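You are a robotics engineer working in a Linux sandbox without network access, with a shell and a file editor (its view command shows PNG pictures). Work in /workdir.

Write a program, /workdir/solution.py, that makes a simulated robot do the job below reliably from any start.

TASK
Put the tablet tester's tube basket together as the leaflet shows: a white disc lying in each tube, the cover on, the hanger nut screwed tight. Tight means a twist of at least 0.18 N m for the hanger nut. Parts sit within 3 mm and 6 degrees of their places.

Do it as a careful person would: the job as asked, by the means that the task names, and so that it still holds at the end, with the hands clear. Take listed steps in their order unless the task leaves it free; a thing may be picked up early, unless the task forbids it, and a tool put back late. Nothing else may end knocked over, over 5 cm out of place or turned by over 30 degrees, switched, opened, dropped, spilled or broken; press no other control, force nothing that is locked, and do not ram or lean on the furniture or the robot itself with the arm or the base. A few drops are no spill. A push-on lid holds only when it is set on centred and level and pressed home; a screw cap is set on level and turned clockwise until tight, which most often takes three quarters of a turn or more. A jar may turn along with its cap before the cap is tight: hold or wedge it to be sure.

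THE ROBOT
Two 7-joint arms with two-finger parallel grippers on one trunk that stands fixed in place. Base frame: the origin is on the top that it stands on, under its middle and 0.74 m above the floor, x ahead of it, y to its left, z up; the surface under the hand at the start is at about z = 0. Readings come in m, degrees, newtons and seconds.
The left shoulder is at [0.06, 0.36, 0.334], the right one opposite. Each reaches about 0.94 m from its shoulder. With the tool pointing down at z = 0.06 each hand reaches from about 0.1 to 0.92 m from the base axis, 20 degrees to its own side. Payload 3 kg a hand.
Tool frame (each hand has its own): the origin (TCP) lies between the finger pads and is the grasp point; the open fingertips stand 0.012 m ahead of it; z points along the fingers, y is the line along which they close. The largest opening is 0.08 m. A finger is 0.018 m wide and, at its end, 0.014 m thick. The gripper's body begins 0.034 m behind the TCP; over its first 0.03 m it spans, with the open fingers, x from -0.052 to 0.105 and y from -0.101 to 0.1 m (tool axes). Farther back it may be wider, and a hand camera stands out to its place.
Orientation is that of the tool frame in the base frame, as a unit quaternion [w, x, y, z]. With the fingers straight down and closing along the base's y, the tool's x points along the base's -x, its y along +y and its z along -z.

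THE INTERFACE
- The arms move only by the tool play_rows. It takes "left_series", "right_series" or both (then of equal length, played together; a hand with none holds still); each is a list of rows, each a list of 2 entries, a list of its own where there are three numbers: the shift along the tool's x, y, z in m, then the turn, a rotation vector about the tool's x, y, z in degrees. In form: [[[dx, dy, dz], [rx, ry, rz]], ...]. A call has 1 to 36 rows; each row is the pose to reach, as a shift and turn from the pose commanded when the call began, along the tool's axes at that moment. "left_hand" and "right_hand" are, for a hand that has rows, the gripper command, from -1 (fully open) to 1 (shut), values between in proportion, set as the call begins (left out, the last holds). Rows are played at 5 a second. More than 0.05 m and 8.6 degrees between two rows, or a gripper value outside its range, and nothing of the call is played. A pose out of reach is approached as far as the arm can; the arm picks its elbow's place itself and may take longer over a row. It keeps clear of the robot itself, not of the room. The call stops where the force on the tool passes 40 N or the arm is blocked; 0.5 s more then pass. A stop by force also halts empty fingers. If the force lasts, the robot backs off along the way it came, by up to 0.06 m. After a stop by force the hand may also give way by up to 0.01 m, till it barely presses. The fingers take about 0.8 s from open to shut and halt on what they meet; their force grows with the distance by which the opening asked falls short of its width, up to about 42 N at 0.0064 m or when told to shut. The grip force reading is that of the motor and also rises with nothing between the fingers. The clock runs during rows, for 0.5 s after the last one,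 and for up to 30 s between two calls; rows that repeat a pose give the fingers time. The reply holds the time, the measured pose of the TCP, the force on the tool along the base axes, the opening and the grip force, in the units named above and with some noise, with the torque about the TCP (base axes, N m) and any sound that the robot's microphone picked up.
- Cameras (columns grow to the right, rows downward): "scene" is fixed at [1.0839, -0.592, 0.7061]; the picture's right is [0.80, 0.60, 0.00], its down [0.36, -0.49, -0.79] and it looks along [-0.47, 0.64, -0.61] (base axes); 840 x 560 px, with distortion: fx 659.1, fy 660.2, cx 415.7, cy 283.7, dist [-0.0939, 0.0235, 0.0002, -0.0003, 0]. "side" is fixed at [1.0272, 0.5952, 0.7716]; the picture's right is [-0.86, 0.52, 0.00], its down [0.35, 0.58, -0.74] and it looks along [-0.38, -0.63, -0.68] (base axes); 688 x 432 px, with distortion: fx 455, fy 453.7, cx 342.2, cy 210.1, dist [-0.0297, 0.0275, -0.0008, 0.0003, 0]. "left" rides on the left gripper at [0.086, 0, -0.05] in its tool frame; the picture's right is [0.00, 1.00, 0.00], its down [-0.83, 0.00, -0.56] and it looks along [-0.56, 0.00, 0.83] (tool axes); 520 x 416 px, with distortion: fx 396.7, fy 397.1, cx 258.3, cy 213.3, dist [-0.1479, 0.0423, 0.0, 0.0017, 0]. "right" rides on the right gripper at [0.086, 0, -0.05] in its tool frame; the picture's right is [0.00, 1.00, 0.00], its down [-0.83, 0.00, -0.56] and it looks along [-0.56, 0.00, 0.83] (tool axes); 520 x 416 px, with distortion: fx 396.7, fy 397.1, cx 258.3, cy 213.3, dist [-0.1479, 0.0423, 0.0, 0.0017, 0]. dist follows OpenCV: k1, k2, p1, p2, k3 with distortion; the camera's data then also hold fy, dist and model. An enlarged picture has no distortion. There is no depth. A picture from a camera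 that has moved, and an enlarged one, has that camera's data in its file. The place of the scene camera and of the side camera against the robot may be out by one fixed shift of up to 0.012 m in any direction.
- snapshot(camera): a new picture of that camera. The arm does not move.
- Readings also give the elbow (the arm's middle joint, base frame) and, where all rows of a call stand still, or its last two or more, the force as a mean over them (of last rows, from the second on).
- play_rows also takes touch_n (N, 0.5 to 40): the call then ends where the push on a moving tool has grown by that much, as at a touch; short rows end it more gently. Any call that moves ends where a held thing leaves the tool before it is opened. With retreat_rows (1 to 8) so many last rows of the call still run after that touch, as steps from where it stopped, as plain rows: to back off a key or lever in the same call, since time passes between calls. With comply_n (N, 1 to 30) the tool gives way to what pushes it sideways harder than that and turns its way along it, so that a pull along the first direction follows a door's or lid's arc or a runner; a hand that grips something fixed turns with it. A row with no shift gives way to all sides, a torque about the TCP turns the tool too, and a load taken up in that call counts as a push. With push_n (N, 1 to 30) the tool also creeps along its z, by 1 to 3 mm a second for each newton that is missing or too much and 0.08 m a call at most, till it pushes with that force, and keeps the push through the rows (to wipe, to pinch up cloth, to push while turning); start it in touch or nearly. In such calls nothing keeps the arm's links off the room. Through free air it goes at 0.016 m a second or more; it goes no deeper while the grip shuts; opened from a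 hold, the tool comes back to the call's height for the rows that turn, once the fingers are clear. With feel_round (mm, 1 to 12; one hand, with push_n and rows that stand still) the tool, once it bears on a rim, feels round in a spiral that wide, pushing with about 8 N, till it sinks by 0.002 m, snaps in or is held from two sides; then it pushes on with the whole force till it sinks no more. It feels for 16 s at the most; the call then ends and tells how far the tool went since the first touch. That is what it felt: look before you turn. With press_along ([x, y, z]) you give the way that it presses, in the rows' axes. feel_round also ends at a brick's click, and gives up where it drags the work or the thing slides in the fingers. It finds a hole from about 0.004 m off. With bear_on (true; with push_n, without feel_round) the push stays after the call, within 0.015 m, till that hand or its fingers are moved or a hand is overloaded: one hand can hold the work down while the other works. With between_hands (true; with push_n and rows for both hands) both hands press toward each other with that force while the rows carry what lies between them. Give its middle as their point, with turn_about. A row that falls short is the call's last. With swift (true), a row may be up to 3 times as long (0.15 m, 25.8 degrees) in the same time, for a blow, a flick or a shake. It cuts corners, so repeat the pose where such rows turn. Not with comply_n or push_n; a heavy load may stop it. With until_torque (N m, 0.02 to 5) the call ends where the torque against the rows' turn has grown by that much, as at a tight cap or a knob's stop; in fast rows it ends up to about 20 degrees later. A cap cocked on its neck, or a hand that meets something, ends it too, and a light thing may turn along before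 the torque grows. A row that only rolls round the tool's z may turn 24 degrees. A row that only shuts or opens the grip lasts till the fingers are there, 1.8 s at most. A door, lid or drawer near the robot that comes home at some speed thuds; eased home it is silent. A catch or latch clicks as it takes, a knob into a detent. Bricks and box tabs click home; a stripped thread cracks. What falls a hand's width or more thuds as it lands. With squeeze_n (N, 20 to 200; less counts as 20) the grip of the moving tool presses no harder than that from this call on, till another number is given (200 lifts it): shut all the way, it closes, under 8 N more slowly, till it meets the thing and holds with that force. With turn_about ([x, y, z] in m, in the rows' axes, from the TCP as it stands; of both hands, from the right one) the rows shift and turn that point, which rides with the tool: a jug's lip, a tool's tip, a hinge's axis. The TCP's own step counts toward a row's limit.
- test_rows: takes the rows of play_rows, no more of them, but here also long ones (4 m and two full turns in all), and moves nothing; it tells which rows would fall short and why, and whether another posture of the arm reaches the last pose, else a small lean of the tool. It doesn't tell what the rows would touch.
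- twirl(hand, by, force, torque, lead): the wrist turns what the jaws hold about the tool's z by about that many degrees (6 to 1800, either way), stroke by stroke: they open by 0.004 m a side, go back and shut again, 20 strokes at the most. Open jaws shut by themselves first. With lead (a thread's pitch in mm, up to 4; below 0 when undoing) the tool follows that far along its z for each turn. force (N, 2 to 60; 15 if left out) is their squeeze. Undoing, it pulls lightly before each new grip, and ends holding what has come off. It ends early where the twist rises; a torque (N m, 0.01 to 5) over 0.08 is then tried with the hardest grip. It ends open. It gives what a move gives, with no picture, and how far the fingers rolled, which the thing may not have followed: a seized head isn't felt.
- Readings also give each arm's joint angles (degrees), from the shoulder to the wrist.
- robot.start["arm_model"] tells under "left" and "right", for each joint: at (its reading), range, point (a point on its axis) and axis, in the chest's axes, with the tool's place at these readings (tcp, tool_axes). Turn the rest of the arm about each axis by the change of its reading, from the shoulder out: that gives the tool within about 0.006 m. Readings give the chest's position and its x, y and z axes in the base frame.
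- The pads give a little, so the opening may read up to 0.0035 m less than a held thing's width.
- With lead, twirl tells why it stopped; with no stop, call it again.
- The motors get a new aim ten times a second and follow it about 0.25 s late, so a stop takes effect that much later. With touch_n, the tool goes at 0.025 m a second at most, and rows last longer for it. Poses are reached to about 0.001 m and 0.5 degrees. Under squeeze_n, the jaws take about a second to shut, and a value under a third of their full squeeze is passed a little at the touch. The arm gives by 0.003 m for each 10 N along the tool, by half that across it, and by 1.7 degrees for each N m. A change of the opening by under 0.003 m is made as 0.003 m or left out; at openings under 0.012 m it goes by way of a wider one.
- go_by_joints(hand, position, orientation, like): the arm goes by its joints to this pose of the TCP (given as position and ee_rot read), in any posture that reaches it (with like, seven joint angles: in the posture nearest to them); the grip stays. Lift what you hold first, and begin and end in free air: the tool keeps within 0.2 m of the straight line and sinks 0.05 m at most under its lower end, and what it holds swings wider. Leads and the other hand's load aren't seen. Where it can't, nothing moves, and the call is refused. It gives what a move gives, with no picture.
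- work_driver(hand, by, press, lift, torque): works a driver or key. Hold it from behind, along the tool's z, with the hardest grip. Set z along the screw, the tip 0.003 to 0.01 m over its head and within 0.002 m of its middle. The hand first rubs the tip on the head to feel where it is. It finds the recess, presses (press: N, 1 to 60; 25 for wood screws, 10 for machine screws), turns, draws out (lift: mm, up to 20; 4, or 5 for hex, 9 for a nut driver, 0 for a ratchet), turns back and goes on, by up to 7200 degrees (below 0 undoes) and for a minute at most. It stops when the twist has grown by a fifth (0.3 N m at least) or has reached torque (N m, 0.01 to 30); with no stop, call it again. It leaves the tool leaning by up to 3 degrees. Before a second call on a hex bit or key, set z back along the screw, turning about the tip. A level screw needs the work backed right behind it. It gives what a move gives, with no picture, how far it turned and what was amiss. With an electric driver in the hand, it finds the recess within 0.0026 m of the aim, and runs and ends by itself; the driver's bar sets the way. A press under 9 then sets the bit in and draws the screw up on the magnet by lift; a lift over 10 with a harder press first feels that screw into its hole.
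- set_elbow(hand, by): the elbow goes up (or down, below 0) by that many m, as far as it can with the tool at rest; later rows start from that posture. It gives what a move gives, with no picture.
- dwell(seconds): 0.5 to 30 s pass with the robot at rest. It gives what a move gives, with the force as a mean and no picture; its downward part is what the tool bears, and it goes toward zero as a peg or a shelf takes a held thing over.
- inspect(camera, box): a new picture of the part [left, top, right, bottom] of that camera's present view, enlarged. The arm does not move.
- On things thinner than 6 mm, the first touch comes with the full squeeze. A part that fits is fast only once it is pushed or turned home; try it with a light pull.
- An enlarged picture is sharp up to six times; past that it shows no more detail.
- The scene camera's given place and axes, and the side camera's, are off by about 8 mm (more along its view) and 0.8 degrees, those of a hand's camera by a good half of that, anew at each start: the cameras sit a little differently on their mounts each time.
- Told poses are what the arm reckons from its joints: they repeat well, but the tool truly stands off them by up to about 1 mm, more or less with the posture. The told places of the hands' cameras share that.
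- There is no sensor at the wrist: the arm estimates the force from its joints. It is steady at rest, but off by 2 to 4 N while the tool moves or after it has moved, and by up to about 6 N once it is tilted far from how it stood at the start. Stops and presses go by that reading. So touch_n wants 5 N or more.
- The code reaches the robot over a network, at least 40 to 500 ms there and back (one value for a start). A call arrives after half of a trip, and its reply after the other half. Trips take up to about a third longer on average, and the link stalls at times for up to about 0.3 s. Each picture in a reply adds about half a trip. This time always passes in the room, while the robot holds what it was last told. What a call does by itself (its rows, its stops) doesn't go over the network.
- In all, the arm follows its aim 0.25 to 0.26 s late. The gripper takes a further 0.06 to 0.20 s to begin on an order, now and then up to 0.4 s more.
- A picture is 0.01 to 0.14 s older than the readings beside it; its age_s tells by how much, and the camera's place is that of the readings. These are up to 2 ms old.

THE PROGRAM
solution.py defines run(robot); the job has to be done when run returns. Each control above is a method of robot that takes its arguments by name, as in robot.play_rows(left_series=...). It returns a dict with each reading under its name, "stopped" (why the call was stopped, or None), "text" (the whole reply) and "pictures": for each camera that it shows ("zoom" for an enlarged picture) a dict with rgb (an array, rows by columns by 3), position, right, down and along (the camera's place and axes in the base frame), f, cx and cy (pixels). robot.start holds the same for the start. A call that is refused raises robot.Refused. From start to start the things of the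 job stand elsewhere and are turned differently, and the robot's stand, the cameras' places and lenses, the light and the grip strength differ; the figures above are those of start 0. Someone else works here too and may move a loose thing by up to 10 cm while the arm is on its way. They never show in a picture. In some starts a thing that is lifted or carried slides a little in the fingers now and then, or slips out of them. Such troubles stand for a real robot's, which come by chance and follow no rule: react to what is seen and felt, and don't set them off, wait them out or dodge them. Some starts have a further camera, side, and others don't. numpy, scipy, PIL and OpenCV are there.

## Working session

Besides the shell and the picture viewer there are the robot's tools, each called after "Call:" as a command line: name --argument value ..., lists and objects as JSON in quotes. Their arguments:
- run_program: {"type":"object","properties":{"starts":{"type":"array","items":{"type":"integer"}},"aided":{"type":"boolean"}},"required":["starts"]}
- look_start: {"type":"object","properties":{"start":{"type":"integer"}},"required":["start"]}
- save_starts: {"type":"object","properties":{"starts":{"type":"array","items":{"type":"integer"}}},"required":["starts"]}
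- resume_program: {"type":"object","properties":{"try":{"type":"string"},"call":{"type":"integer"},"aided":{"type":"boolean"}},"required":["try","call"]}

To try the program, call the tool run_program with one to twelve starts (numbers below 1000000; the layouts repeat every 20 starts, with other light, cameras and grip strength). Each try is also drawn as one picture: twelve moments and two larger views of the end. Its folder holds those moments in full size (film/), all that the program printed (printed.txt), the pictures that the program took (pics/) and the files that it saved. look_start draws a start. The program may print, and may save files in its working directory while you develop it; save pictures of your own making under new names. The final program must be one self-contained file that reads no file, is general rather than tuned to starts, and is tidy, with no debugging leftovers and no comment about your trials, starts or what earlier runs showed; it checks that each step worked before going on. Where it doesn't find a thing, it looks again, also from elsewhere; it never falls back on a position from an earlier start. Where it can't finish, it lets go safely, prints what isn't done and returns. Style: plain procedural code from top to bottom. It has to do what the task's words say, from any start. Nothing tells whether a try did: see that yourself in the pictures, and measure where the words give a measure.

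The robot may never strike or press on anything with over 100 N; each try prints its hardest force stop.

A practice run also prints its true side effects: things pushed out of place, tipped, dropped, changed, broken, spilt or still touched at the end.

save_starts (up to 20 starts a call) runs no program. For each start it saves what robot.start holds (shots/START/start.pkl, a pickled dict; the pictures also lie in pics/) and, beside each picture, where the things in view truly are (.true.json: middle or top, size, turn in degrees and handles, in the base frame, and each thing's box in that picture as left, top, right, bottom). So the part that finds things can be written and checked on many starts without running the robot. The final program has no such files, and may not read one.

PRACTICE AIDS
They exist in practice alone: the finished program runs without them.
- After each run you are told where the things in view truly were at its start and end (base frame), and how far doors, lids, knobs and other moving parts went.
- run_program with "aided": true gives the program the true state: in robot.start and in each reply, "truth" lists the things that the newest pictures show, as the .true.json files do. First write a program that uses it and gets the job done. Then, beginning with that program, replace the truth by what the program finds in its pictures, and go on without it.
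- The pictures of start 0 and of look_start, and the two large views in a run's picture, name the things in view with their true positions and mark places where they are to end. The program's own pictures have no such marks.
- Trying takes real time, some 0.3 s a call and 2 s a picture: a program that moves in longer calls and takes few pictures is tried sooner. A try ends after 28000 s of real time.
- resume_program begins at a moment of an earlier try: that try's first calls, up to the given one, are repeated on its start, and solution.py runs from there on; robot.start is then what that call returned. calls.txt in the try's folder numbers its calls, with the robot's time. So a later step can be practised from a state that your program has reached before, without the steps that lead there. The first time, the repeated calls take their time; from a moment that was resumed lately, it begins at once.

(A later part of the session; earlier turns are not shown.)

Call:
run_program --starts '[103,104,105,106,107,108,109,110,111,112,113,114]'

```text
start 103: the program ran to its end; ended at 1234 s after 615 calls; force stops 0; side effects: none; picture: runs/040_start103/film.png
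truly, at the start (base frame, m): basket base middle [0.672, -0.025, 0.063], turned 41.0 degrees; basket spacer middle [0.541, -0.081, 0.027], turned -100.0 degrees; basket guide plate middle [0.64, 0.11, 0.019], turned 90.0 degrees; basket tube middle [0.681, -0.286, 0.048], turned 152.0 degrees; basket disc middle [0.721, 0.075, 0.014], turned 92.0 degrees; basket tube middle [0.491, -0.166, 0.048], turned 78.0 degrees; basket disc middle [0.504, 0.14, 0.014], turned -31.0 degrees; basket tube middle [0.607, -0.268, 0.048], turned -138.0 degrees; basket disc middle [0.439, 0.2, 0.01], turned 134.0 degrees; basket tube middle [0.646, -0.402, 0.048], turned -30.0 degrees; basket disc middle [0.702, 0.196, 0.014], turned 98.0 degrees; basket tube middle [0.471, 0.068, 0.048], turned -69.0 degrees; basket disc middle [0.426, -0.062, 0.005], turned 59.0 degrees; basket tube middle [0.705, -0.169, 0.048], turned -66.0 degrees; basket disc middle [0.49, 0.25, 0.014], turned -152.0 degrees; basket cover middle [0.583, 0.35, 0.016], turned 152.0 degrees
truly, at the end (base frame, m): basket base middle [0.674, -0.015, 0.063], turned 29.0 degrees; basket spacer middle [0.673, -0.015, 0.04], turned -99.0 degrees; basket guide plate middle [0.674, -0.015, 0.068], turned 29.0 degrees; basket tube middle [0.647, 0.001, 0.054], turned 106.0 degrees; basket disc middle [0.673, -0.045, 0.02], turned 92.0 degrees; basket tube middle [0.674, 0.016, 0.054], turned 92.0 degrees; basket disc middle [0.674, 0.016, 0.02], turned -48.0 degrees; basket tube middle [0.701, 0.0, 0.054], turned -125.0 degrees; basket disc middle [0.7, -0.031, 0.02], turned 167.0 degrees; basket tube middle [0.7, -0.031, 0.054], turned -60.0 degrees; basket disc middle [0.647, 0.001, 0.02], turned 84.0 degrees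; basket tube middle [0.646, -0.03, 0.054], turned -101.0 degrees; basket disc middle [0.646, -0.03, 0.02], turned 58.0 degrees; basket tube middle [0.673, -0.045, 0.054], turned 39.0 degrees; basket disc middle [0.7, 0.0, 0.02], turned -171.0 degrees; basket cover middle [0.673, -0.014, 0.1], turned 141.0 degrees
The basket is together and its nut is tight, at 0.28 N m.

start 104: the program ran to its end; ended at 1427 s after 700 calls; force stops 0; side effects: none; picture: runs/040_start104/film.png
truly, at the start (base frame, m): basket base middle [0.576, 0.028, 0.063], turned 89.0 degrees; basket spacer middle [0.585, -0.053, 0.027], turned -47.0 degrees; basket guide plate middle [0.45, 0.046, 0.018], turned 92.0 degrees; basket tube middle [0.495, -0.259, 0.048], turned -32.0 degrees; basket disc middle [0.578, 0.366, 0.014], turned 154.0 degrees; basket tube middle [0.416, -0.043, 0.013], turned 89.0 degrees; basket disc middle [0.485, 0.125, 0.014], turned -32.0 degrees; basket tube middle [0.62, -0.101, 0.048], turned 133.0 degrees; basket disc middle [0.462, 0.252, 0.014], turned -15.0 degrees; basket tube middle [0.633, -0.302, 0.048], turned -31.0 degrees; basket disc middle [0.632, 0.253, 0.014], turned -88.0 degrees; basket tube middle [0.404, -0.225, 0.012], turned 90.0 degrees; basket disc middle [0.51, 0.365, 0.014], turned 118.0 degrees; basket tube middle [0.694, -0.156, 0.048], turned 7.0 degrees; basket disc middle [0.659, 0.31, 0.014], turned 28.0 degrees; basket cover middle [0.544, 0.225, 0.016], turned 8.0 degrees
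truly, at the end (base frame, m): basket base middle [0.593, 0.029, 0.063], turned 67.0 degrees; basket spacer middle [0.593, 0.03, 0.04], turned -75.0 degrees; basket guide plate middle [0.593, 0.029, 0.068], turned 67.0 degrees; basket tube middle [0.574, 0.054, 0.054], turned -115.0 degrees; basket disc middle [0.574, 0.054, 0.02], turned 99.0 degrees; basket tube middle [0.611, 0.004, 0.054], turned -174.0 degrees; basket disc middle [0.623, 0.033, 0.02], turned -57.0 degrees; basket tube middle [0.562, 0.026, 0.054], turned 139.0 degrees; basket disc middle [0.581, 0.0, 0.02], turned -43.0 degrees; basket tube middle [0.605, 0.058, 0.054], turned -24.0 degrees; basket disc middle [0.562, 0.025, 0.02], turned -111.0 degrees; basket tube middle [0.623, 0.033, 0.054], turned -163.0 degrees; basket disc middle [0.612, 0.004, 0.02], turned 98.0 degrees; basket tube middle [0.58, 0.001, 0.054], turned 83.0 degrees; basket disc middle [0.605, 0.058, 0.02], turned -11.0 degrees; basket cover middle [0.593, 0.029, 0.1], turned -31.0 degrees
At the tube: the right arm was stopped on its way.
The basket is together and its nut is tight, at 0.24 N m.

start 105: the program ran to its end; ended at 1139 s after 603 calls; force stops 0; side effects: none; picture: runs/040_start105/film.png
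truly, at the start (base frame, m): basket base middle [0.579, -0.011, 0.063], turned 7.0 degrees; basket spacer middle [0.656, 0.009, 0.027], turned -165.0 degrees; basket guide plate middle [0.684, 0.175, 0.019], turned 138.0 degrees; basket tube middle [0.703, -0.26, 0.048], turned 16.0 degrees; basket disc middle [0.598, 0.356, 0.014], turned -90.0 degrees; basket tube middle [0.664, -0.116, 0.048], turned 90.0 degrees; basket disc middle [0.646, 0.08, 0.014], turned -53.0 degrees; basket tube middle [0.461, -0.031, 0.048], turned -18.0 degrees; basket disc middle [0.72, 0.3, 0.014], turned 145.0 degrees; basket tube middle [0.462, -0.32, 0.048], turned 98.0 degrees; basket disc middle [0.63, 0.27, 0.014], turned -87.0 degrees; basket tube middle [0.564, -0.106, 0.048], turned -63.0 degrees; basket disc middle [0.503, 0.082, 0.014], turned 101.0 degrees; basket tube middle [0.704, 0.043, 0.048], turned -136.0 degrees; basket disc middle [0.488, 0.38, 0.014], turned -146.0 degrees; basket cover middle [0.464, 0.267, 0.016], turned 67.0 degrees
truly, at the end (base frame, m): basket base middle [0.589, -0.001, 0.063], turned -7.0 degrees; basket spacer middle [0.589, -0.001, 0.04], turned -164.0 degrees; basket guide plate middle [0.589, -0.001, 0.068], turned 114.0 degrees; basket tube middle [0.601, -0.029, 0.054], turned 14.0 degrees; basket disc middle [0.62, -0.005, 0.02], turned -135.0 degrees; basket tube middle [0.62, -0.004, 0.054], turned 83.0 degrees; basket disc middle [0.576, 0.028, 0.02], turned -63.0 degrees; basket tube middle [0.558, 0.003, 0.054], turned -57.0 degrees; basket disc middle [0.57, -0.025, 0.02], turned 108.0 degrees; basket tube middle [0.577, 0.028, 0.054], turned 150.0 degrees; basket disc middle [0.608, 0.024, 0.02], turned -107.0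 degrees; basket tube middle [0.607, 0.024, 0.054], turned -84.0 degrees; basket disc middle [0.601, -0.029, 0.02], turned 84.0 degrees; basket tube middle [0.57, -0.026, 0.054], turned -157.0 degrees; basket disc middle [0.558, 0.003, 0.02], turned 177.0 degrees; basket cover middle [0.589, -0.001, 0.1], turned 45.0 degrees
At the disc: the disc is no longer where it was.
The basket is together and its nut is tight, at 0.31 N m.

start 106: the program ran to its end; ended at 1322 s after 695 calls; force stops 0; side effects: none; picture: runs/040_start106/film.png
truly, at the start (base frame, m): basket base middle [0.57, 0.071, 0.063], turned 91.0 degrees; basket spacer middle [0.591, -0.035, 0.027], turned 76.0 degrees; basket guide plate middle [0.731, 0.126, 0.019], turned -57.0 degrees; basket tube middle [0.729, -0.352, 0.013], turned -177.0 degrees; basket disc middle [0.67, 0.413, 0.014], turned 131.0 degrees; basket tube middle [0.713, -0.041, 0.048], turned 88.0 degrees; basket disc middle [0.556, 0.44, 0.014], turned -117.0 degrees; basket tube middle [0.711, -0.103, 0.048], turned -109.0 degrees; basket disc middle [0.65, 0.241, 0.014], turned 46.0 degrees; basket tube middle [0.507, -0.191, 0.048], turned -56.0 degrees; basket disc middle [0.44, 0.327, 0.01], turned 39.0 degrees; basket tube middle [0.469, -0.095, 0.048], turned 72.0 degrees; basket disc middle [0.517, 0.341, 0.014], turned 40.0 degrees; basket tube middle [0.55, 0.186, 0.048], turned 17.0 degrees; basket disc middle [0.718, 0.241, 0.014], turned -15.0 degrees; basket cover middle [0.45, 0.097, 0.016], turned -95.0 degrees
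truly, at the end (base frame, m): basket base middle [0.581, 0.07, 0.063], turned 72.0 degrees; basket spacer middle [0.582, 0.071, 0.04], turned 65.0 degrees; basket guide plate middle [0.581, 0.071, 0.068], turned -48.0 degrees; basket tube middle [0.611, 0.077, 0.054], turned -167.0 degrees; basket disc middle [0.591, 0.099, 0.02], turned 116.0 degrees; basket tube middle [0.571, 0.041, 0.054], turned 159.0 degrees; basket disc middle [0.56, 0.093, 0.02], turned -131.0 degrees; basket tube middle [0.602, 0.047, 0.054], turned -159.0 degrees; basket disc middle [0.551, 0.064, 0.02], turned 9.0 degrees; basket tube middle [0.551, 0.064, 0.054], turned -44.0 degrees; basket disc middle [0.611, 0.077, 0.02], turned -88.0 degrees; basket tube middle [0.561, 0.093, 0.054], turned -8.0 degrees; basket disc middle [0.602, 0.047, 0.02], turned -14.0 degrees; basket tube middle [0.591, 0.1, 0.054], turned -17.0 degrees; basket disc middle [0.572, 0.041, 0.02], turned -63.0 degrees; basket cover middle [0.581, 0.07, 0.1], turned -114.0 degrees
At the nut: the right arm was stopped on its way.
At the nut: the right arm was stopped on its way.
At the nut: the right arm was stopped on its way.
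At the nut: the right arm was stopped on its way.
At the nut: the right arm was stopped on its way.
The basket is together and its nut is tight, at 0.28 N m.

start 107: the program ran to its end; ended at 1686 s after 917 calls; force stops 0; side effects: none; picture: runs/040_start107/film.png
truly, at the start (base frame, m): basket base middle [0.565, 0.031, 0.063], turned 91.0 degrees; basket spacer middle [0.66, 0.054, 0.027], turned 72.0 degrees; basket guide plate middle [0.721, 0.187, 0.019], turned 76.0 degrees; basket tube middle [0.488, -0.258, 0.048], turned 28.0 degrees; basket disc middle [0.713, 0.386, 0.014], turned -124.0 degrees; basket tube middle [0.727, -0.221, 0.048], turned 165.0 degrees; basket disc middle [0.539, 0.13, 0.014], turned -127.0 degrees; basket tube middle [0.573, -0.223, 0.048], turned 175.0 degrees; basket disc middle [0.666, 0.3, 0.014], turned 173.0 degrees; basket tube middle [0.652, -0.315, 0.048], turned 43.0 degrees; basket disc middle [0.505, 0.201, 0.014], turned -175.0 degrees; basket tube middle [0.697, -0.091, 0.048], turned -98.0 degrees; basket disc middle [0.438, 0.065, 0.01], turned -137.0 degrees; basket tube middle [0.709, -0.161, 0.048], turned -61.0 degrees; basket disc middle [0.668, 0.402, 0.014], turned -96.0 degrees; basket cover middle [0.548, 0.413, 0.016], turned 114.0 degrees
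truly, at the end (base frame, m): basket base middle [0.583, 0.029, 0.063], turned 62.0 degrees; basket spacer middle [0.583, 0.029, 0.04], turned 54.0 degrees; basket guide plate middle [0.583, 0.029, 0.068], turned 61.0 degrees; basket tube middle [0.568, 0.002, 0.054], turned 106.0 degrees; basket disc middle [0.615, 0.03, 0.02], turned -168.0 degrees; basket tube middle [0.614, 0.03, 0.054], turned 176.0 degrees; basket disc middle [0.599, 0.003, 0.02], turned 164.0 degrees; basket tube middle [0.598, 0.057, 0.054], turned -180.0 degrees; basket disc middle [0.553, 0.029, 0.02], turned 132.0 degrees; basket tube middle [0.567, 0.056, 0.054], turned -61.0 degrees; basket disc middle [0.567, 0.056, 0.02], turned 141.0 degrees; basket tube middle [0.552, 0.029, 0.054], turned -142.0 degrees; basket disc middle [0.568, 0.002, 0.02], turned -131.0 degrees; basket tube middle [0.599, 0.003, 0.054], turned -121.0 degrees; basket disc middle [0.598, 0.056, 0.02], turned -125.0 degrees; basket cover middle [0.583, 0.029, 0.1], turned 86.0 degrees
At the plate: the right arm was stopped on its way.
At the plate: the right arm was stopped on its way.
At the disc: the disc is no longer where it was.
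At the disc: the left arm was stopped on its way.
The basket is together and its nut is tight, at 0.50 N m.

start 108: the program ran to its end; ended at 1269 s after 643 calls; force stops 0; side effects: none; picture: runs/040_start108/film.png
truly, at the start (base frame, m): basket base middle [0.568, -0.029, 0.063], turned 90.0 degrees; basket spacer middle [0.649, -0.073, 0.027], turned -109.0 degrees; basket guide plate middle [0.548, 0.102, 0.019], turned -173.0 degrees; basket tube middle [0.624, -0.383, 0.048], turned -95.0 degrees; basket disc middle [0.461, 0.218, 0.014], turned 16.0 degrees; basket tube middle [0.691, 0.028, 0.048], turned -78.0 degrees; basket disc middle [0.715, 0.238, 0.014], turned 85.0 degrees; basket tube middle [0.485, -0.263, 0.048], turned -124.0 degrees; basket disc middle [0.482, -0.047, 0.014], turned 91.0 degrees; basket tube middle [0.676, -0.448, 0.012], turned 0.0 degrees; basket disc middle [0.512, 0.267, 0.014], turned 91.0 degrees; basket tube middle [0.703, -0.142, 0.048], turned 177.0 degrees; basket disc middle [0.45, 0.171, 0.014], turned -99.0 degrees; basket tube middle [0.505, -0.213, 0.048], turned -18.0 degrees; basket disc middle [0.574, 0.223, 0.014], turned 40.0 degrees; basket cover middle [0.599, 0.361, 0.015], turned 39.0 degrees
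truly, at the end (base frame, m): basket base middle [0.567, -0.026, 0.063], turned 85.0 degrees; basket spacer middle [0.567, -0.025, 0.04], turned -171.0 degrees; basket guide plate middle [0.567, -0.025, 0.068], turned -155.0 degrees; basket tube middle [0.565, -0.056, 0.054], turned 13.0 degrees; basket disc middle [0.541, -0.008, 0.02], turned 5.0 degrees; basket tube middle [0.539, -0.038, 0.054], turned -113.0 degrees; basket disc middle [0.565, -0.056, 0.02], turned 51.0 degrees; basket tube middle [0.542, -0.008, 0.054], turned -128.0 degrees; basket disc middle [0.593, -0.043, 0.02], turned -68.0 degrees; basket tube middle [0.595, -0.012, 0.054], turned -111.0 degrees; basket disc middle [0.54, -0.038, 0.02], turned 66.0 degrees; basket tube middle [0.592, -0.043, 0.054], turned 143.0 degrees; basket disc middle [0.57, 0.006, 0.02], turned -130.0 degrees; basket tube middle [0.57, 0.006, 0.054], turned -23.0 degrees; basket disc middle [0.595, -0.012, 0.02], turned 20.0 degrees; basket cover middle [0.567, -0.025, 0.1], turned 18.0 degrees
At the plate: the right arm was stopped on its way.
The basket is together and its nut is tight, at 0.26 N m.

start 109: the program ran to its end; ended at 1649 s after 721 calls; force stops 0; side effects: none; picture: runs/040_start109/film.png
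truly, at the start (base frame, m): basket base middle [0.555, -0.02, 0.063], turned 88.0 degrees; basket spacer middle [0.632, -0.067, 0.027], turned 153.0 degrees; basket guide plate middle [0.725, 0.056, 0.018], turned -141.0 degrees; basket tube middle [0.56, -0.321, 0.048], turned 179.0 degrees; basket disc middle [0.463, 0.06, 0.014], turned 138.0 degrees; basket tube middle [0.458, -0.065, 0.048], turned 87.0 degrees; basket disc middle [0.47, 0.254, 0.014], turned 51.0 degrees; basket tube middle [0.651, -0.236, 0.048], turned 60.0 degrees; basket disc middle [0.5, 0.309, 0.014], turned -89.0 degrees; basket tube middle [0.613, -0.398, 0.048], turned 16.0 degrees; basket disc middle [0.737, 0.312, 0.01], turned 88.0 degrees; basket tube middle [0.701, -0.05, 0.048], turned -98.0 degrees; basket disc middle [0.588, 0.324, 0.014], turned 13.0 degrees; basket tube middle [0.477, -0.185, 0.048], turned -93.0 degrees; basket disc middle [0.437, 0.021, 0.014], turned 104.0 degrees; basket cover middle [0.576, 0.115, 0.016], turned -154.0 degrees
truly, at the end (base frame, m): basket base middle [0.555, -0.013, 0.063], turned 77.0 degrees; basket spacer middle [0.555, -0.012, 0.04], turned 110.0 degrees; basket guide plate middle [0.554, -0.012, 0.068], turned -164.0 degrees; basket tube middle [0.562, 0.018, 0.054], turned 165.0 degrees; basket disc middle [0.532, 0.009, 0.02], turned 166.0 degrees; basket tube middle [0.525, -0.021, 0.054], turned 88.0 degrees; basket disc middle [0.547, -0.043, 0.02], turned 8.0 degrees; basket tube middle [0.548, -0.042, 0.054], turned 62.0 degrees; basket disc middle [0.525, -0.021, 0.02], turned -118.0 degrees; basket tube middle [0.577, -0.033, 0.054], turned -27.0 degrees; basket disc middle [0.584, -0.004, 0.02], turned -32.0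 degrees; basket tube middle [0.584, -0.004, 0.054], turned -111.0 degrees; basket disc middle [0.577, -0.033, 0.02], turned -2.0 degrees; basket tube middle [0.532, 0.009, 0.054], turned -127.0 degrees; basket disc middle [0.561, 0.018, 0.02], turned 21.0 degrees; basket cover middle [0.554, -0.012, 0.1], turned -169.0 degrees
At the plate: the right arm was stopped on its way.
The basket is together and its nut is tight, at 0.45 N m.

start 110: the program ran to its end; ended at 1848 s after 1075 calls; force stops 0; side effects: none; picture: runs/040_start110/film.png
truly, at the start (base frame, m): basket base middle [0.665, -0.076, 0.063], turned 77.0 degrees; basket spacer middle [0.679, 0.014, 0.027], turned -59.0 degrees; basket guide plate middle [0.675, 0.106, 0.019], turned -29.0 degrees; basket tube middle [0.575, -0.379, 0.048], turned 105.0 degrees; basket disc middle [0.567, 0.145, 0.014], turned -25.0 degrees; basket tube middle [0.474, -0.285, 0.048], turned 177.0 degrees; basket disc middle [0.592, 0.34, 0.014], turned 59.0 degrees; basket tube middle [0.501, -0.223, 0.048], turned -120.0 degrees; basket disc middle [0.533, 0.347, 0.014], turned 64.0 degrees; basket tube middle [0.58, -0.299, 0.048], turned 82.0 degrees; basket disc middle [0.469, 0.291, 0.014], turned -97.0 degrees; basket tube middle [0.715, -0.237, 0.048], turned 98.0 degrees; basket disc middle [0.591, 0.209, 0.014], turned -33.0 degrees; basket tube middle [0.591, -0.173, 0.048], turned 118.0 degrees; basket disc middle [0.463, 0.162, 0.014], turned -150.0 degrees; basket cover middle [0.712, 0.317, 0.016], turned 117.0 degrees
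truly, at the end (base frame, m): basket base middle [0.669, -0.07, 0.063], turned 68.0 degrees; basket spacer middle [0.669, -0.07, 0.04], turned -61.0 degrees; basket guide plate middle [0.669, -0.07, 0.068], turned -52.0 degrees; basket tube middle [0.688, -0.094, 0.054], turned 69.0 degrees; basket disc middle [0.688, -0.094, 0.02], turned -33.0 degrees; basket tube middle [0.657, -0.099, 0.054], turned -175.0 degrees; basket disc middle [0.65, -0.045, 0.02], turned -4.0 degrees; basket tube middle [0.681, -0.042, 0.054], turned -111.0 degrees; basket disc middle [0.657, -0.099, 0.02], turned 52.0 degrees; basket tube middle [0.638, -0.074, 0.054], turned 60.0 degrees; basket disc middle [0.68, -0.042, 0.02], turned -175.0 degrees; basket tube middle [0.7, -0.066, 0.054], turned 77.0 degrees; basket disc middle [0.638, -0.075, 0.02], turned -56.0 degrees; basket tube middle [0.65, -0.046, 0.054], turned 8.0 degrees; basket disc middle [0.699, -0.066, 0.02], turned 111.0 degrees; basket cover middle [0.669, -0.07, 0.1], turned 95.0 degrees
At the disc: the disc does not go home.
At the disc: the disc does not go home.
The basket is together and its nut is tight, at 0.30 N m.

start 111: the program ran to its end; ended at 1519 s after 749 calls; force stops 0; side effects: none; picture: runs/040_start111/film.png
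truly, at the start (base frame, m): basket base middle [0.595, 0.034, 0.063], turned 171.0 degrees; basket spacer middle [0.508, -0.006, 0.027], turned 32.0 degrees; basket guide plate middle [0.612, 0.155, 0.019], turned 87.0 degrees; basket tube middle [0.67, -0.317, 0.048], turned -3.0 degrees; basket disc middle [0.494, 0.085, 0.014], turned 106.0 degrees; basket tube middle [0.438, -0.106, 0.048], turned -105.0 degrees; basket disc middle [0.697, 0.428, 0.005], turned 135.0 degrees; basket tube middle [0.422, -0.027, 0.048], turned 7.0 degrees; basket disc middle [0.411, 0.285, 0.014], turned 135.0 degrees; basket tube middle [0.554, -0.344, 0.048], turned 155.0 degrees; basket disc middle [0.656, 0.336, 0.014], turned 121.0 degrees; basket tube middle [0.528, -0.137, 0.048], turned 31.0 degrees; basket disc middle [0.49, 0.384, 0.014], turned 160.0 degrees; basket tube middle [0.55, -0.225, 0.048], turned -16.0 degrees; basket disc middle [0.407, 0.343, 0.014], turned -37.0 degrees; basket cover middle [0.401, 0.186, 0.016], turned -77.0 degrees
truly, at the end (base frame, m): basket base middle [0.603, 0.031, 0.063], turned 160.0 degrees; basket spacer middle [0.603, 0.031, 0.04], turned -35.0 degrees; basket guide plate middle [0.603, 0.031, 0.068], turned 39.0 degrees; basket tube middle [0.632, 0.02, 0.054], turned -24.0 degrees; basket disc middle [0.609, 0.0, 0.02], turned 83.0 degrees; basket tube middle [0.574, 0.042, 0.054], turned -141.0 degrees; basket disc middle [0.632, 0.02, 0.02], turned 133.0 degrees; basket tube middle [0.579, 0.012, 0.054], turned -27.0 degrees; basket disc middle [0.574, 0.042, 0.02], turned -114.0 degrees; basket tube middle [0.609, 0.0, 0.054], turned -132.0 degrees; basket disc middle [0.627, 0.051, 0.02], turned 116.0 degrees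; basket tube middle [0.627, 0.051, 0.054], turned 21.0 degrees; basket disc middle [0.58, 0.012, 0.02], turned 157.0 degrees; basket tube middle [0.598, 0.062, 0.054], turned -66.0 degrees; basket disc middle [0.598, 0.062, 0.02], turned -42.0 degrees; basket cover middle [0.603, 0.032, 0.1], turned -98.0 degrees
At the plate: the nut is no longer where it was.
At the tube: the right arm was stopped on its way.
The basket is together and its nut is tight, at 0.22 N m.

start 112: the program ran to its end; ended at 1235 s after 605 calls; force stops 0; side effects: none; picture: runs/040_start112/film.png
truly, at the start (base frame, m): basket base middle [0.565, 0.025, 0.063], turned 90.0 degrees; basket spacer middle [0.689, 0.011, 0.027], turned 24.0 degrees; basket guide plate middle [0.688, 0.143, 0.019], turned 92.0 degrees; basket tube middle [0.493, -0.298, 0.048], turned -113.0 degrees; basket disc middle [0.478, 0.15, 0.014], turned -12.0 degrees; basket tube middle [0.587, -0.198, 0.048], turned 90.0 degrees; basket disc middle [0.605, 0.113, 0.014], turned 117.0 degrees; basket tube middle [0.493, -0.199, 0.048], turned 55.0 degrees; basket disc middle [0.439, -0.027, 0.01], turned -2.0 degrees; basket tube middle [0.574, -0.334, 0.048], turned -102.0 degrees; basket disc middle [0.743, 0.321, 0.005], turned -168.0 degrees; basket tube middle [0.721, -0.078, 0.048], turned -179.0 degrees; basket disc middle [0.54, 0.411, 0.01], turned -166.0 degrees; basket tube middle [0.707, -0.201, 0.048], turned -54.0 degrees; basket disc middle [0.685, 0.307, 0.014], turned 165.0 degrees; basket cover middle [0.453, 0.275, 0.016], turned 50.0 degrees
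truly, at the end (base frame, m): basket base middle [0.576, 0.023, 0.063], turned 79.0 degrees; basket spacer middle [0.576, 0.024, 0.04], turned 12.0 degrees; basket guide plate middle [0.576, 0.024, 0.068], turned 80.0 degrees; basket tube middle [0.546, 0.013, 0.054], turned -138.0 degrees; basket disc middle [0.553, 0.043, 0.02], turned -28.0 degrees; basket tube middle [0.582, 0.054, 0.054], turned 110.0 degrees; basket disc middle [0.57, -0.007, 0.02], turned 69.0 degrees; basket tube middle [0.553, 0.043, 0.054], turned 29.0 degrees; basket disc middle [0.582, 0.054, 0.02], turned 159.0 degrees; basket tube middle [0.57, -0.007, 0.054], turned -84.0 degrees; basket disc middle [0.6, 0.003, 0.02], turned 136.0 degrees; basket tube middle [0.605, 0.034, 0.054], turned -160.0 degrees; basket disc middle [0.605, 0.034, 0.02], turned 61.0 degrees; basket tube middle [0.6, 0.003, 0.054], turned -154.0 degrees; basket disc middle [0.547, 0.013, 0.02], turned 155.0 degrees; basket cover middle [0.576, 0.024, 0.1], turned 11.0 degrees
At the disc: the disc can't be made out in the fingers.
The basket is together and its nut is tight, at 0.35 N m.

start 113: the program ran to its end; ended at 1359 s after 728 calls; force stops 0; side effects: none; picture: runs/040_start113/film.png
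truly, at the start (base frame, m): basket base middle [0.604, -0.049, 0.063], turned 83.0 degrees; basket spacer middle [0.513, -0.112, 0.027], turned 149.0 degrees; basket guide plate middle [0.579, 0.102, 0.019], turned 93.0 degrees; basket tube middle [0.654, -0.382, 0.048], turned 64.0 degrees; basket disc middle [0.43, 0.005, 0.014], turned -172.0 degrees; basket tube middle [0.438, -0.27, 0.048], turned -125.0 degrees; basket disc middle [0.651, 0.311, 0.014], turned -136.0 degrees; basket tube middle [0.646, -0.27, 0.048], turned -112.0 degrees; basket disc middle [0.575, 0.176, 0.014], turned -161.0 degrees; basket tube middle [0.475, -0.353, 0.048], turned 126.0 degrees; basket disc middle [0.437, 0.264, 0.014], turned 74.0 degrees; basket tube middle [0.357, -0.135, 0.02], turned 80.0 degrees; basket disc middle [0.654, 0.18, 0.014], turned -108.0 degrees; basket tube middle [0.411, -0.044, 0.048], turned 127.0 degrees; basket disc middle [0.583, 0.293, 0.014], turned 75.0 degrees; basket cover middle [0.435, 0.113, 0.016], turned -37.0 degrees
truly, at the end (base frame, m): basket base middle [0.614, -0.042, 0.063], turned 42.0 degrees; basket spacer middle [0.614, -0.043, 0.04], turned 108.0 degrees; basket guide plate middle [0.614, -0.042, 0.068], turned 42.0 degrees; basket tube middle [0.621, -0.073, 0.054], turned -14.0 degrees; basket disc middle [0.591, -0.063, 0.02], turned 136.0 degrees; basket tube middle [0.608, -0.012, 0.054], turned -172.0 degrees; basket disc middle [0.637, -0.021, 0.02], turned -180.0 degrees; basket tube middle [0.591, -0.063, 0.054], turned -130.0 degrees; basket disc middle [0.621, -0.073, 0.02], turned 149.0 degrees; basket tube middle [0.637, -0.022, 0.054], turned 122.0 degrees; basket disc middle [0.584, -0.033, 0.02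], turned 10.0 degrees; basket tube middle [0.644, -0.052, 0.054], turned 122.0 degrees; basket disc middle [0.644, -0.052, 0.02], turned -150.0 degrees; basket tube middle [0.584, -0.033, 0.054], turned 79.0 degrees; basket disc middle [0.607, -0.012, 0.02], turned -3.0 degrees; basket cover middle [0.614, -0.043, 0.1], turned -85.0 degrees
At the plate: the right arm was stopped on its way.
At the tube: the right arm was stopped on its way.
The basket is together and its nut is tight, at 0.38 N m.

start 114: the program ran to its end; ended at 1544 s after 766 calls; force stops 0; side effects: none; picture: runs/040_start114/film.png
truly, at the start (base frame, m): basket base middle [0.496, -0.03, 0.063], turned -102.0 degrees; basket spacer middle [0.603, -0.094, 0.027], turned -54.0 degrees; basket guide plate middle [0.722, 0.345, 0.019], turned 27.0 degrees; basket tube middle [0.554, -0.363, 0.048], turned -30.0 degrees; basket disc middle [0.696, -0.039, 0.014], turned 25.0 degrees; basket tube middle [0.668, -0.272, 0.048], turned 135.0 degrees; basket disc middle [0.566, 0.319, 0.014], turned -163.0 degrees; basket tube middle [0.449, -0.275, 0.048], turned 74.0 degrees; basket disc middle [0.712, 0.098, 0.014], turned 103.0 degrees; basket tube middle [0.491, -0.394, 0.048], turned 21.0 degrees; basket disc middle [0.558, 0.081, 0.014], turned -67.0 degrees; basket tube middle [0.458, -0.204, 0.048], turned 171.0 degrees; basket disc middle [0.732, 0.16, 0.01], turned -91.0 degrees; basket tube middle [0.703, -0.091, 0.048], turned -118.0 degrees; basket disc middle [0.501, 0.273, 0.014], turned 0.0 degrees; basket cover middle [0.44, 0.098, 0.015], turned -5.0 degrees
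truly, at the end (base frame, m): basket base middle [0.499, -0.025, 0.063], turned -105.0 degrees; basket spacer middle [0.499, -0.025, 0.04], turned -20.0 degrees; basket guide plate middle [0.499, -0.025, 0.068], turned 15.0 degrees; basket tube middle [0.477, -0.003, 0.054], turned -120.0 degrees; basket disc middle [0.478, -0.003, 0.02], turned 41.0 degrees; basket tube middle [0.507, 0.005, 0.054], turned 149.0 degrees; basket disc middle [0.469, -0.033, 0.02], turned -177.0 degrees; basket tube middle [0.469, -0.033, 0.054], turned 59.0 degrees; basket disc middle [0.491, -0.054, 0.02], turned -3.0 degrees; basket tube middle [0.491, -0.055, 0.054], turned 52.0 degrees; basket disc middle [0.507, 0.005, 0.02], turned -66.0 degrees; basket tube middle [0.529, -0.016, 0.054], turned 157.0 degrees; basket disc middle [0.521, -0.046, 0.02], turned -166.0 degrees; basket tube middle [0.522, -0.046, 0.054], turned -73.0 degrees; basket disc middle [0.529, -0.016, 0.02], turned -49.0 degrees; basket cover middle [0.499, -0.025, 0.1], turned -20.0 degrees
The basket is together and its nut is tight, at 0.33 N m.
```

```bash
cd /workdir; for s in 103 104 105 106 107 108 109 110 111 112 113 114; do echo "== $s"; grep -E " lag |MISS|ERROR" runs/040_start$s/log.txt | cut -c8-110 | grep -v MISS | tail -7; done
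```

```text
== 103
c551 v174 lag -1.21 False twist -0.02
c560 v175 lag -4.79 False twist -0.01
c569 v176 lag 4.25 False twist -0.01
c578 v177 lag -2.81 False twist 0.03
c586 v178 lag 6.44 False twist 0.03
c596 v179 lag 44.41 True twist 0.19
c606 v180 lag 69.62 True twist 0.28
== 104
c635 v215 lag 0.26 False twist 0.02
c644 v216 lag -2.44 False twist -0.01
c654 v217 lag 10.02 False twist 0.09
c663 v218 lag 1.47 False twist -0.05
c672 v219 lag -4.72 False twist 0.03
c681 v220 lag 0.76 False twist -0.03
c691 v221 lag 47.59 True twist 0.24
== 105
c538 v174 lag -2.89 False twist 0.01
c548 v175 lag -7.95 False twist 0.03
c558 v176 lag 12.30 False twist -0.01
c567 v177 lag 3.92 False twist -0.08
c576 v178 lag 8.86 False twist -0.06
c584 v179 lag 1.91 False twist 0.09
c594 v180 lag 51.85 True twist 0.31
== 106
c631 v202 lag -2.57 False twist -0.02
c640 v203 lag 11.73 False twist -0.02
c649 v204 lag 1.97 False twist 0.01
c658 v205 lag -5.44 False twist -0.06
c668 v206 lag 2.38 False twist -0.03
c676 v207 lag 10.83 False twist 0.02
c686 v208 lag 37.20 True twist 0.28
== 107
c851 v288 lag -3.05 False twist -0.05
c861 v289 lag 0.02 False twist -0.02
c870 v290 lag -1.61 False twist 0.00
c879 v291 lag 13.59 False twist 0.01
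c889 v292 lag -0.79 False twist 0.00
c897 v293 lag 11.77 False twist 0.04
c907 v294 lag 43.78 True twist 0.50
== 108
c579 v182 lag 5.86 False twist 0.06
c588 v183 lag -6.20 False twist -0.02
c598 v184 lag 2.03 False twist -0.02
c607 v185 lag -2.47 False twist 0.00
c616 v186 lag 3.30 False twist 0.07
c624 v187 lag 2.27 False twist 0.00
c634 v188 lag 43.35 True twist 0.26
== 109
c656 v216 lag -1.24 False twist -0.03
c665 v217 lag 10.77 False twist 0.00
c674 v218 lag 4.63 False twist 0.01
c683 v219 lag -2.96 False twist -0.04
c693 v220 lag 1.41 False twist 0.09
c701 v221 lag 11.68 False twist 0.02
c711 v222 lag 50.65 True twist 0.45
== 110
c1013 v343 lag -3.13 False twist -0.03
c1022 v344 lag 1.69 False twist 0.01
c1031 v345 lag -0.87 False twist -0.02
c1040 v346 lag 8.31 False twist 0.04
c1049 v347 lag -1.18 False twist 0.00
c1057 v348 lag 1.39 False twist 0.06
c1066 v349 lag 61.30 True twist 0.30
== 111
c682 v228 lag -0.23 False twist 0.03
c691 v229 lag -1.07 False twist 0.01
c701 v230 lag 12.70 False twist 0.03
c711 v231 lag 0.73 False twist -0.02
c720 v232 lag -7.00 False twist 0.08
c729 v233 lag 6.23 False twist 0.07
c740 v234 lag 54.47 True twist 0.22
== 112
c542 v175 lag -3.00 False twist -0.01
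c551 v176 lag 4.42 False twist 0.00
c560 v177 lag 7.04 False twist 0.05
c569 v178 lag -2.83 False twist 0.03
c578 v179 lag -1.45 False twist 0.01
c586 v180 lag 2.06 False twist -0.02
c596 v181 lag 50.56 True twist 0.35
== 113
c663 v218 lag 1.29 False twist -0.05
c672 v219 lag -4.19 False twist -0.01
c681 v220 lag -3.12 False twist -0.08
c690 v221 lag 0.50 False twist 0.08
c699 v222 lag 8.37 False twist -0.02
c709 v223 lag 58.24 False twist 0.31
c719 v224 lag 80.16 True twist 0.38
== 114
c703 v229 lag -9.31 False twist 0.03
c712 v230 lag 0.32 False twist -0.04
c721 v231 lag 10.30 False twist -0.05
c730 v232 lag -1.58 False twist -0.03
c739 v233 lag 2.90 False twist -0.05
c747 v234 lag -7.18 False twist 0.03
c757 v235 lag 51.09 True twist 0.33
```

```bash
cd /workdir && grep -E "TROUBLE|stopped|gripped|take |stroke|enter|foot|check nut|nut on" runs/040_start106/log.txt | cut -c1-210 | grep -v "reply" | awk '/nut/{f=1} f' | tail -70
```

```text
 713.0 c387 v133 gripped 19.70 22.20 in hand [-7.26 0.01 12.23] [0.65 -0.00 -0.76]
 738.5 c399 v137 take left disc 0.99 shift [-0.45 -0.23 0.03] angles [-105.00 -0.00 0.00] open 34.70
 741.7 c401 v137 gripped 19.20 23.80 in hand [-0.23 0.02 16.38] [-0.00 -0.00 -1.00]
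 754.0 c410 v140 enter disc 5 rise 74.50 short -0.40 [-0.60 -1.00 3.10]
 754.0 c411 v141 foot 74.36 0.16
 772.1 c422 v146 take left cover 0.84 shift [-0.24 -0.13 0.05] angles [-45.00 -0.01 -0.00] open 32.00
 775.3 c424 v146 gripped 19.40 23.50 in hand [-0.05 0.00 17.63] [0.00 -0.00 -1.00]
 786.2 c432 v148 enter cover 0 rise 0.00 short 0.43 [2.20 0.10 1.70]
 810.6 c443 v152 take right nut 0.98 shift [0.59 -0.02 0.00] angles [0.53 -16.00 0.00] open 39.80
 814.5 c445 v152 gripped 24.70 23.60 in hand [-7.08 0.01 9.04] [0.96 -0.00 -0.29]
 824.9 c448 v152 stopped right stopped in row 9 (right hand): the arm was blocked (forearm on something outside); the commanded pose is now the measured one [0.20 0.60 1.10]
 824.9 c448 v152 TROUBLE the right arm was stopped on its way
 849.6 c465 v158 stopped right stopped in row 16 (right hand): the arm was blocked (forearm on something outside); the commanded pose is now the measured one [1.30 -0.90 0.90]
 849.6 c465 v158 TROUBLE the right arm was stopped on its way
 860.0 c472 v159 stopped right stopped in row 6 (right hand): the held thing left the tool; the commanded pose is now the measured one [1.20 -1.60 0.70]
 860.0 c472 v159 TROUBLE the right arm was stopped on its way
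 881.0 c490 v165 stopped right stopped in row 14 (right hand): the arm was blocked; the commanded pose is now the measured one [1.40 -2.90 1.40]
 881.0 c490 v165 TROUBLE the right arm was stopped on its way
 903.6 c507 v171 stopped right stopped in row 20 (right hand): the arm was blocked; the commanded pose is now the measured one [0.00 -1.40 1.80]
 903.6 c507 v171 TROUBLE the right arm was stopped on its way
 983.0 c547 v188 take right nut 0.83 shift [0.29 -0.20 0.01] angles [4.74 38.00 0.00] open 39.80
 987.4 c549 v188 gripped 25.00 24.30 in hand [5.52 -0.01 11.95] [-0.78 0.00 -0.63]
 999.8 c554 v189 stopped right stopped in row 6 (right hand): the force on the tool changed by as much as was asked; the commanded pose now lies on the row's lin [0.60 -0.20 1.30]
1012.8 c562 v192 take right nut 0.97 shift [0.05 -0.22 -0.01] angles [30.00 -0.00 -0.00] open 39.80
1017.0 c564 v192 gripped 25.40 22.70 in hand [0.32 -0.01 14.24] [-0.00 0.00 -1.00]
1029.0 c572 v194 stopped right stopped in row 3 (right hand): the force on the tool changed by as much as was asked; the commanded pose now lies on the row's lin [-0.20 -2.00 3.30]
1029.0 c572 v194 enter nut 0 rise 0.00 short 5.32 [-0.20 -2.00 3.30]
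1029.0 c573 v195 foot 5.73 0.14
1036.2 c575 v195 stopped right stopped in row 18 (right hand): the torque grew by the amount asked; the commanded pose is now the measured one [0.10 -2.00 1.80]
1036.2 c575 v195 stroke True 116.52 [569.50 70.16 126.83] [570.50 69.60 126.69] [0.10 -2.00 1.80] 0.32 25.40
1040.8 c580 v196 check nut 0 0.96 [0.42 -0.09 5.04 0.02 0.11 -0.00] 
1053.8 c585 v197 nut on post 0.92 [569.51 69.98 112.31] rise 5.23 ring 40.09 base 90.41  []
1058.0 c587 v197 stopped left stopped in row 4 (left hand): the force on the tool changed by as much as was asked; the commanded pose now lies on the row's line [0.90 1.20 2.30]
1059.4 c588 v197 gripped 25.00 30.20 in hand [0.29 0.01 10.11] [-0.00 -0.00 -1.00]
1065.7 c589 v197 stroke False 215.87 [569.87 69.81 122.43] [569.80 69.30 122.03] [-1.90 4.60 19.30] 0.00 25.00
1077.2 c594 v198 nut on post 0.93 [570.09 69.74 111.67] rise 4.54 ring 17.80 base 90.20  []
1081.8 c596 v198 stopped left stopped in row 5 (left hand): the force on the tool changed by as much as was asked; the commanded pose now lies on the row's line [-0.20 0.50 3.00]
1083.1 c597 v198 gripped 25.20 30.20 in hand [0.36 -0.02 9.96] [0.00 0.00 -1.00]
1090.7 c598 v198 stroke False 216.11 [570.30 69.97 121.56] [570.80 69.70 121.03] [0.10 3.40 20.50] 0.09 25.20
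1103.0 c604 v199 nut on post 0.94 [571.35 70.18 111.12] rise 3.97 ring 161.84 base 88.66  []
1108.6 c607 v199 gripped 25.40 29.80 in hand [0.17 0.01 10.11] [-0.00 -0.00 -1.00]
1115.0 c608 v199 stroke False 216.01 [571.48 70.13 120.31] [571.80 69.80 120.73] [-1.80 3.00 21.00] 0.04 25.40
1126.2 c613 v200 nut on post 0.99 [571.67 69.82 111.62] rise 4.23 ring 122.09 base 87.91  []
1131.9 c616 v200 gripped 25.40 30.10 in hand [0.01 -0.02 8.90] [0.00 0.00 -1.00]
1138.2 c617 v200 stroke False 215.87 [571.63 69.86 120.14] [573.40 69.80 120.03] [1.70 1.60 19.20] -0.10 25.40
1149.0 c622 v201 nut on post 0.94 [573.37 69.89 110.33] rise 3.01 ring 86.27 base 86.23  []
1154.6 c625 v201 gripped 25.20 30.50 in hand [0.11 -0.00 9.50] [-0.01 0.00 -1.00]
1160.9 c626 v201 stroke False 216.08 [573.29 70.01 119.22] [573.40 69.60 119.43] [-2.50 4.10 20.30] -0.02 25.20
1172.2 c631 v202 nut on post 0.94 [573.30 69.78 109.81] rise 2.37 ring 47.63 base 85.87  []
1176.5 c633 v202 stopped left stopped in row 5 (left hand): the force on the tool changed by as much as was asked; the commanded pose now lies on the row's line [1.80 -0.10 4.10]
1177.8 c634 v202 gripped 25.00 30.20 in hand [0.56 0.01 9.62] [0.00 -0.00 -1.00]
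1185.8 c635 v202 stroke False 215.88 [573.63 70.27 119.36] [573.60 69.50 118.83] [-2.50 4.40 20.30] 0.17 25.00
1196.6 c640 v203 nut on post 0.94 [573.76 69.73 109.13] rise 1.74 ring 23.48 base 86.02  []
1201.0 c642 v203 stopped left stopped in row 5 (left hand): the force on the tool changed by as much as was asked; the commanded pose now lies on the row's line [1.20 1.10 5.10]
1202.3 c643 v203 gripped 25.20 29.60 in hand [-0.34 0.01 9.60] [-0.00 -0.00 -1.00]
1212.3 c644 v203 stroke False 215.99 [573.14 69.97 118.73] [575.60 69.40 118.33] [-0.60 4.70 19.90] 0.10 25.00
1223.1 c649 v204 nut on post 0.93 [575.58 70.01 108.28] rise 0.93 ring 169.45 base 84.05  []
1228.8 c652 v204 gripped 25.20 29.20 in hand [0.19 -0.00 9.84] [-0.00 0.00 -1.00]
1235.1 c653 v204 stroke False 216.14 [575.56 70.21 117.35] [576.10 70.10 117.73] [-0.60 3.10 21.50] 0.05 25.20
1246.3 c658 v205 nut on post 0.99 [575.35 70.08 108.32] rise 1.01 ring 127.87 base 83.63  []
1251.9 c661 v205 gripped 25.40 30.10 in hand [-0.37 0.00 9.21] [-0.00 -0.00 -1.00]
1258.4 c662 v205 stroke False 216.17 [575.17 69.98 117.02] [578.00 70.10 117.33] [2.40 3.10 19.30] 0.10 25.40
1270.8 c668 v206 nut on post 0.94 [577.24 70.45 107.23] rise 0.00 ring 94.08 base 81.42  []
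1276.5 c671 v206 gripped 25.40 30.00 in hand [0.46 0.01 9.59] [-0.01 -0.00 -1.00]
1282.7 c672 v206 stopped left stopped in row 22 (left hand): the torque grew by the amount asked; the commanded pose is now the measured one [0.00 2.70 3.70]
1282.7 c672 v206 stroke True 155.66 [577.39 70.61 116.15] [578.30 70.60 116.53] [0.00 2.70 3.70] 0.13 25.40
1289.9 c676 v207 nut on post 0.99 [578.45 70.93 107.14] rise 0.03 ring 129.25 base 80.75  []
1295.5 c679 v207 gripped 25.20 30.40 in hand [0.04 -0.01 9.38] [-0.00 0.00 -1.00]
1298.3 c680 v207 stroke False 71.36 [578.50 70.87 115.94] [581.30 69.20 116.43] [2.00 1.30 25.40] 0.43 25.70
1307.8 c686 v208 nut on post 0.93 [580.78 69.65 106.59] rise -0.58 ring 95.10 base 71.40  []
```

```bash
cd /workdir && awk '$1>=790 && $1<=1003' runs/040_start106/log.txt | cut -c1-260 | grep -v "found tube\|found disc" | head -70; grep -l "blocked" runs/0[34]*/log.txt
```

```text
 802.9 c441 v151 measure right nut 0.92 [600.80 -267.72 21.65] tilt 88.98 moved [0.62 0.23 -0.64] 
 802.9 c441 v151 stand aside right nut 114 way [9.96 50.98 0.00] in hand [-6.69 0.00 9.05] down [491.56 -214.33 24.73] [-100.00 50.98 0.00]
 810.6 c443 v152 take right nut 0.98 shift [0.59 -0.02 0.00] angles [0.53 -16.00 0.00] open 39.80
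 814.5 c445 v152 gripped 24.70 23.60 in hand [-7.08 0.01 9.04] [0.96 -0.00 -0.29]
 822.0 c448 v152    reply play_rows the right forearm leant on something, up to 70 N / hardest press of base, trunk or arm so far: 64 N / stopped in row 9 (right hand): the arm was blocked (forearm on something outside); the commanded pose is now the measured 
 824.9 c448 v152 stopped right stopped in row 9 (right hand): the arm was blocked (forearm on something outside); the commanded pose is now the measured one [0.20 0.60 1.10]
 824.9 c448 v152 MISS [1.14 -1.07 81.96 -0.63 -0.60 0.43] [-68.30 34.80 74.50 148.70 58.30 19.20 43.70]
 824.9 c448 v152 TROUBLE the right arm was stopped on its way
 824.9 c448 v152 CHECKPOINT 448 fitted 15
 824.9 c449 v152    reply dwell hardest press of base, trunk or arm so far: 64 N
 826.0 c450 v152    reply play_rows hardest press of base, trunk or arm so far: 64 N
 826.9 c451 v152    reply dwell hardest press of base, trunk or arm so far: 64 N
 828.0 c452 v152    reply play_rows hardest press of base, trunk or arm so far: 64 N
 829.3 c453 v152    reply play_rows hardest press of base, trunk or arm so far: 64 N
 834.3 c455 v153    reply play_rows hardest press of base, trunk or arm so far: 64 N
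 836.5 c457 v154    reply play_rows hardest press of base, trunk or arm so far: 64 N
 838.8 c459 v155    reply play_rows hardest press of base, trunk or arm so far: 64 N
 841.4 c461 v156    reply play_rows hardest press of base, trunk or arm so far: 64 N
 843.6 c463 v157    reply play_rows hardest press of base, trunk or arm so far: 64 N
 845.9 c465 v158    reply play_rows the right forearm leant on something, up to 61 N / hardest press of base, trunk or arm so far: 64 N / stopped in row 16 (right hand): the arm was blocked (forearm on something outside); the commanded pose is now the measured
 849.6 c465 v158 stopped right stopped in row 16 (right hand): the arm was blocked (forearm on something outside); the commanded pose is now the measured one [1.30 -0.90 0.90]
 849.6 c465 v158 MISS [94.80 148.50 7.69 -0.46 5.85 0.11] [-115.60 39.90 114.40 131.50 -36.40 77.60 18.00]
 849.6 c465 v158 TROUBLE the right arm was stopped on its way
 849.6 c465 v158 CHECKPOINT 465 fitted 15
 849.6 c466 v158    reply dwell hardest press of base, trunk or arm so far: 64 N
 850.7 c467 v158    reply play_rows hardest press of base, trunk or arm so far: 64 N
 851.6 c468 v158    reply dwell hardest press of base, trunk or arm so far: 64 N
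 852.7 c469 v158    reply play_rows hardest press of base, trunk or arm so far: 64 N
 853.6 c470 v158    reply play_rows hardest press of base, trunk or arm so far: 64 N
 857.9 c472 v159    reply play_rows heard: thud / hardest press of base, trunk or arm so far: 64 N / stopped in row 6 (right hand): the held thing left the tool; the commanded pose is now the measured one
 860.0 c472 v159 stopped right stopped in row 6 (right hand): the held thing left the tool; the commanded pose is now the measured one [1.20 -1.60 0.70]
 860.0 c472 v159 MISS [0.26 17.62 0.48 0.40 -0.17 0.12] [-57.90 9.30 82.10 115.50 5.40 93.80 25.30]
 860.0 c472 v159 TROUBLE the right arm was stopped on its way
 860.0 c472 v159 CHECKPOINT 472 fitted 15
 860.0 c473 v159    reply dwell hardest press of base, trunk or arm so far: 64 N
 861.0 c474 v159    reply play_rows hardest press of base, trunk or arm so far: 64 N
 862.0 c475 v159    reply dwell hardest press of base, trunk or arm so far: 64 N
 863.0 c476 v159    reply play_rows hardest press of base, trunk or arm so far: 64 N
 864.1 c477 v159    reply play_rows hardest press of base, trunk or arm so far: 64 N
 865.1 c478 v159    reply play_rows hardest press of base, trunk or arm so far: 64 N
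 866.2 c480 v160    reply play_rows hardest press of base, trunk or arm so far: 64 N
 868.3 c482 v161    reply play_rows hardest press of base, trunk or arm so far: 64 N
 870.3 c484 v162    reply play_rows hardest press of base, trunk or arm so far: 64 N
 872.7 c486 v163    reply play_rows hardest press of base, trunk or arm so far: 64 N
 874.8 c488 v164    reply play_rows hardest press of base, trunk or arm so far: 64 N
 876.8 c490 v165    reply play_rows the right forearm leant on something, up to 51 N / hardest press of base, trunk or arm so far: 64 N / stopped in row 14 (right hand): the arm was blocked; the commanded pose is now the measured one
 881.0 c490 v165 stopped right stopped in row 14 (right hand): the arm was blocked; the commanded pose is now the measured one [1.40 -2.90 1.40]
 881.0 c490 v165 MISS [46.90 67.40 4.39 0.11 2.64 0.11] [-135.90 41.60 120.50 137.80 -36.90 73.40 6.10]
 881.0 c490 v165 TROUBLE the right arm was stopped on its way
 881.0 c490 v165 CHECKPOINT 490 fitted 15
 881.0 c491 v165    reply dwell hardest press of base, trunk or arm so far: 64 N
 882.1 c492 v165    reply play_rows hardest press of base, trunk or arm so far: 64 N
 883.0 c493 v165    reply dwell hardest press of base, trunk or arm so far: 64 N
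 884.1 c494 v165    reply play_rows hardest press of base, trunk or arm so far: 64 N
 885.0 c495 v165    reply play_rows hardest press of base, trunk or arm so far: 64 N
 888.8 c497 v166    reply play_rows hardest press of base, trunk or arm so far: 64 N
 890.7 c499 v167    reply play_rows hardest press of base, trunk or arm so far: 64 N
 892.7 c501 v168    reply play_rows hardest press of base, trunk or arm so far: 64 N
 894.9 c503 v169    reply play_rows hardest press of base, trunk or arm so far: 64 N
 896.8 c505 v170    reply play_rows hardest press of base, trunk or arm so far: 64 N
 898.8 c507 v171    reply play_rows the right wrist leant on something, up to 10 N / hardest press of base, trunk or arm so far: 64 N / stopped in row 20 (right hand): the arm was blocked; the commanded pose is now the measured one
 903.6 c507 v171 stopped right stopped in row 20 (right hand): the arm was blocked; the commanded pose is now the measured one [0.00 -1.40 1.80]
 903.6 c507 v171 MISS [0.60 0.50 -0.51 0.34 0.23 -0.11] [-144.80 49.10 119.00 140.30 -43.00 74.70 -0.20]
 903.6 c507 v171 TROUBLE the right arm was stopped on its way
 903.6 c507 v171 CHECKPOINT 507 fitted 15
 903.6 c508 v171    reply dwell hardest press of base, trunk or arm so far: 64 N
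 904.7 c509 v171    reply play_rows hardest press of base, trunk or arm so far: 64 N
 905.6 c510 v171    reply dwell hardest press of base, trunk or arm so far: 64 N
 906.7 c511 v171    reply play_rows hardest press of base, trunk or arm so far: 64 N
 907.6 c512 v171    reply play_rows hardest press of base, trunk or arm so far: 64 N
runs/035_start77/log.txt
runs/036_start89/log.txt
runs/038_start102/log.txt
runs/040_start106/log.txt
```

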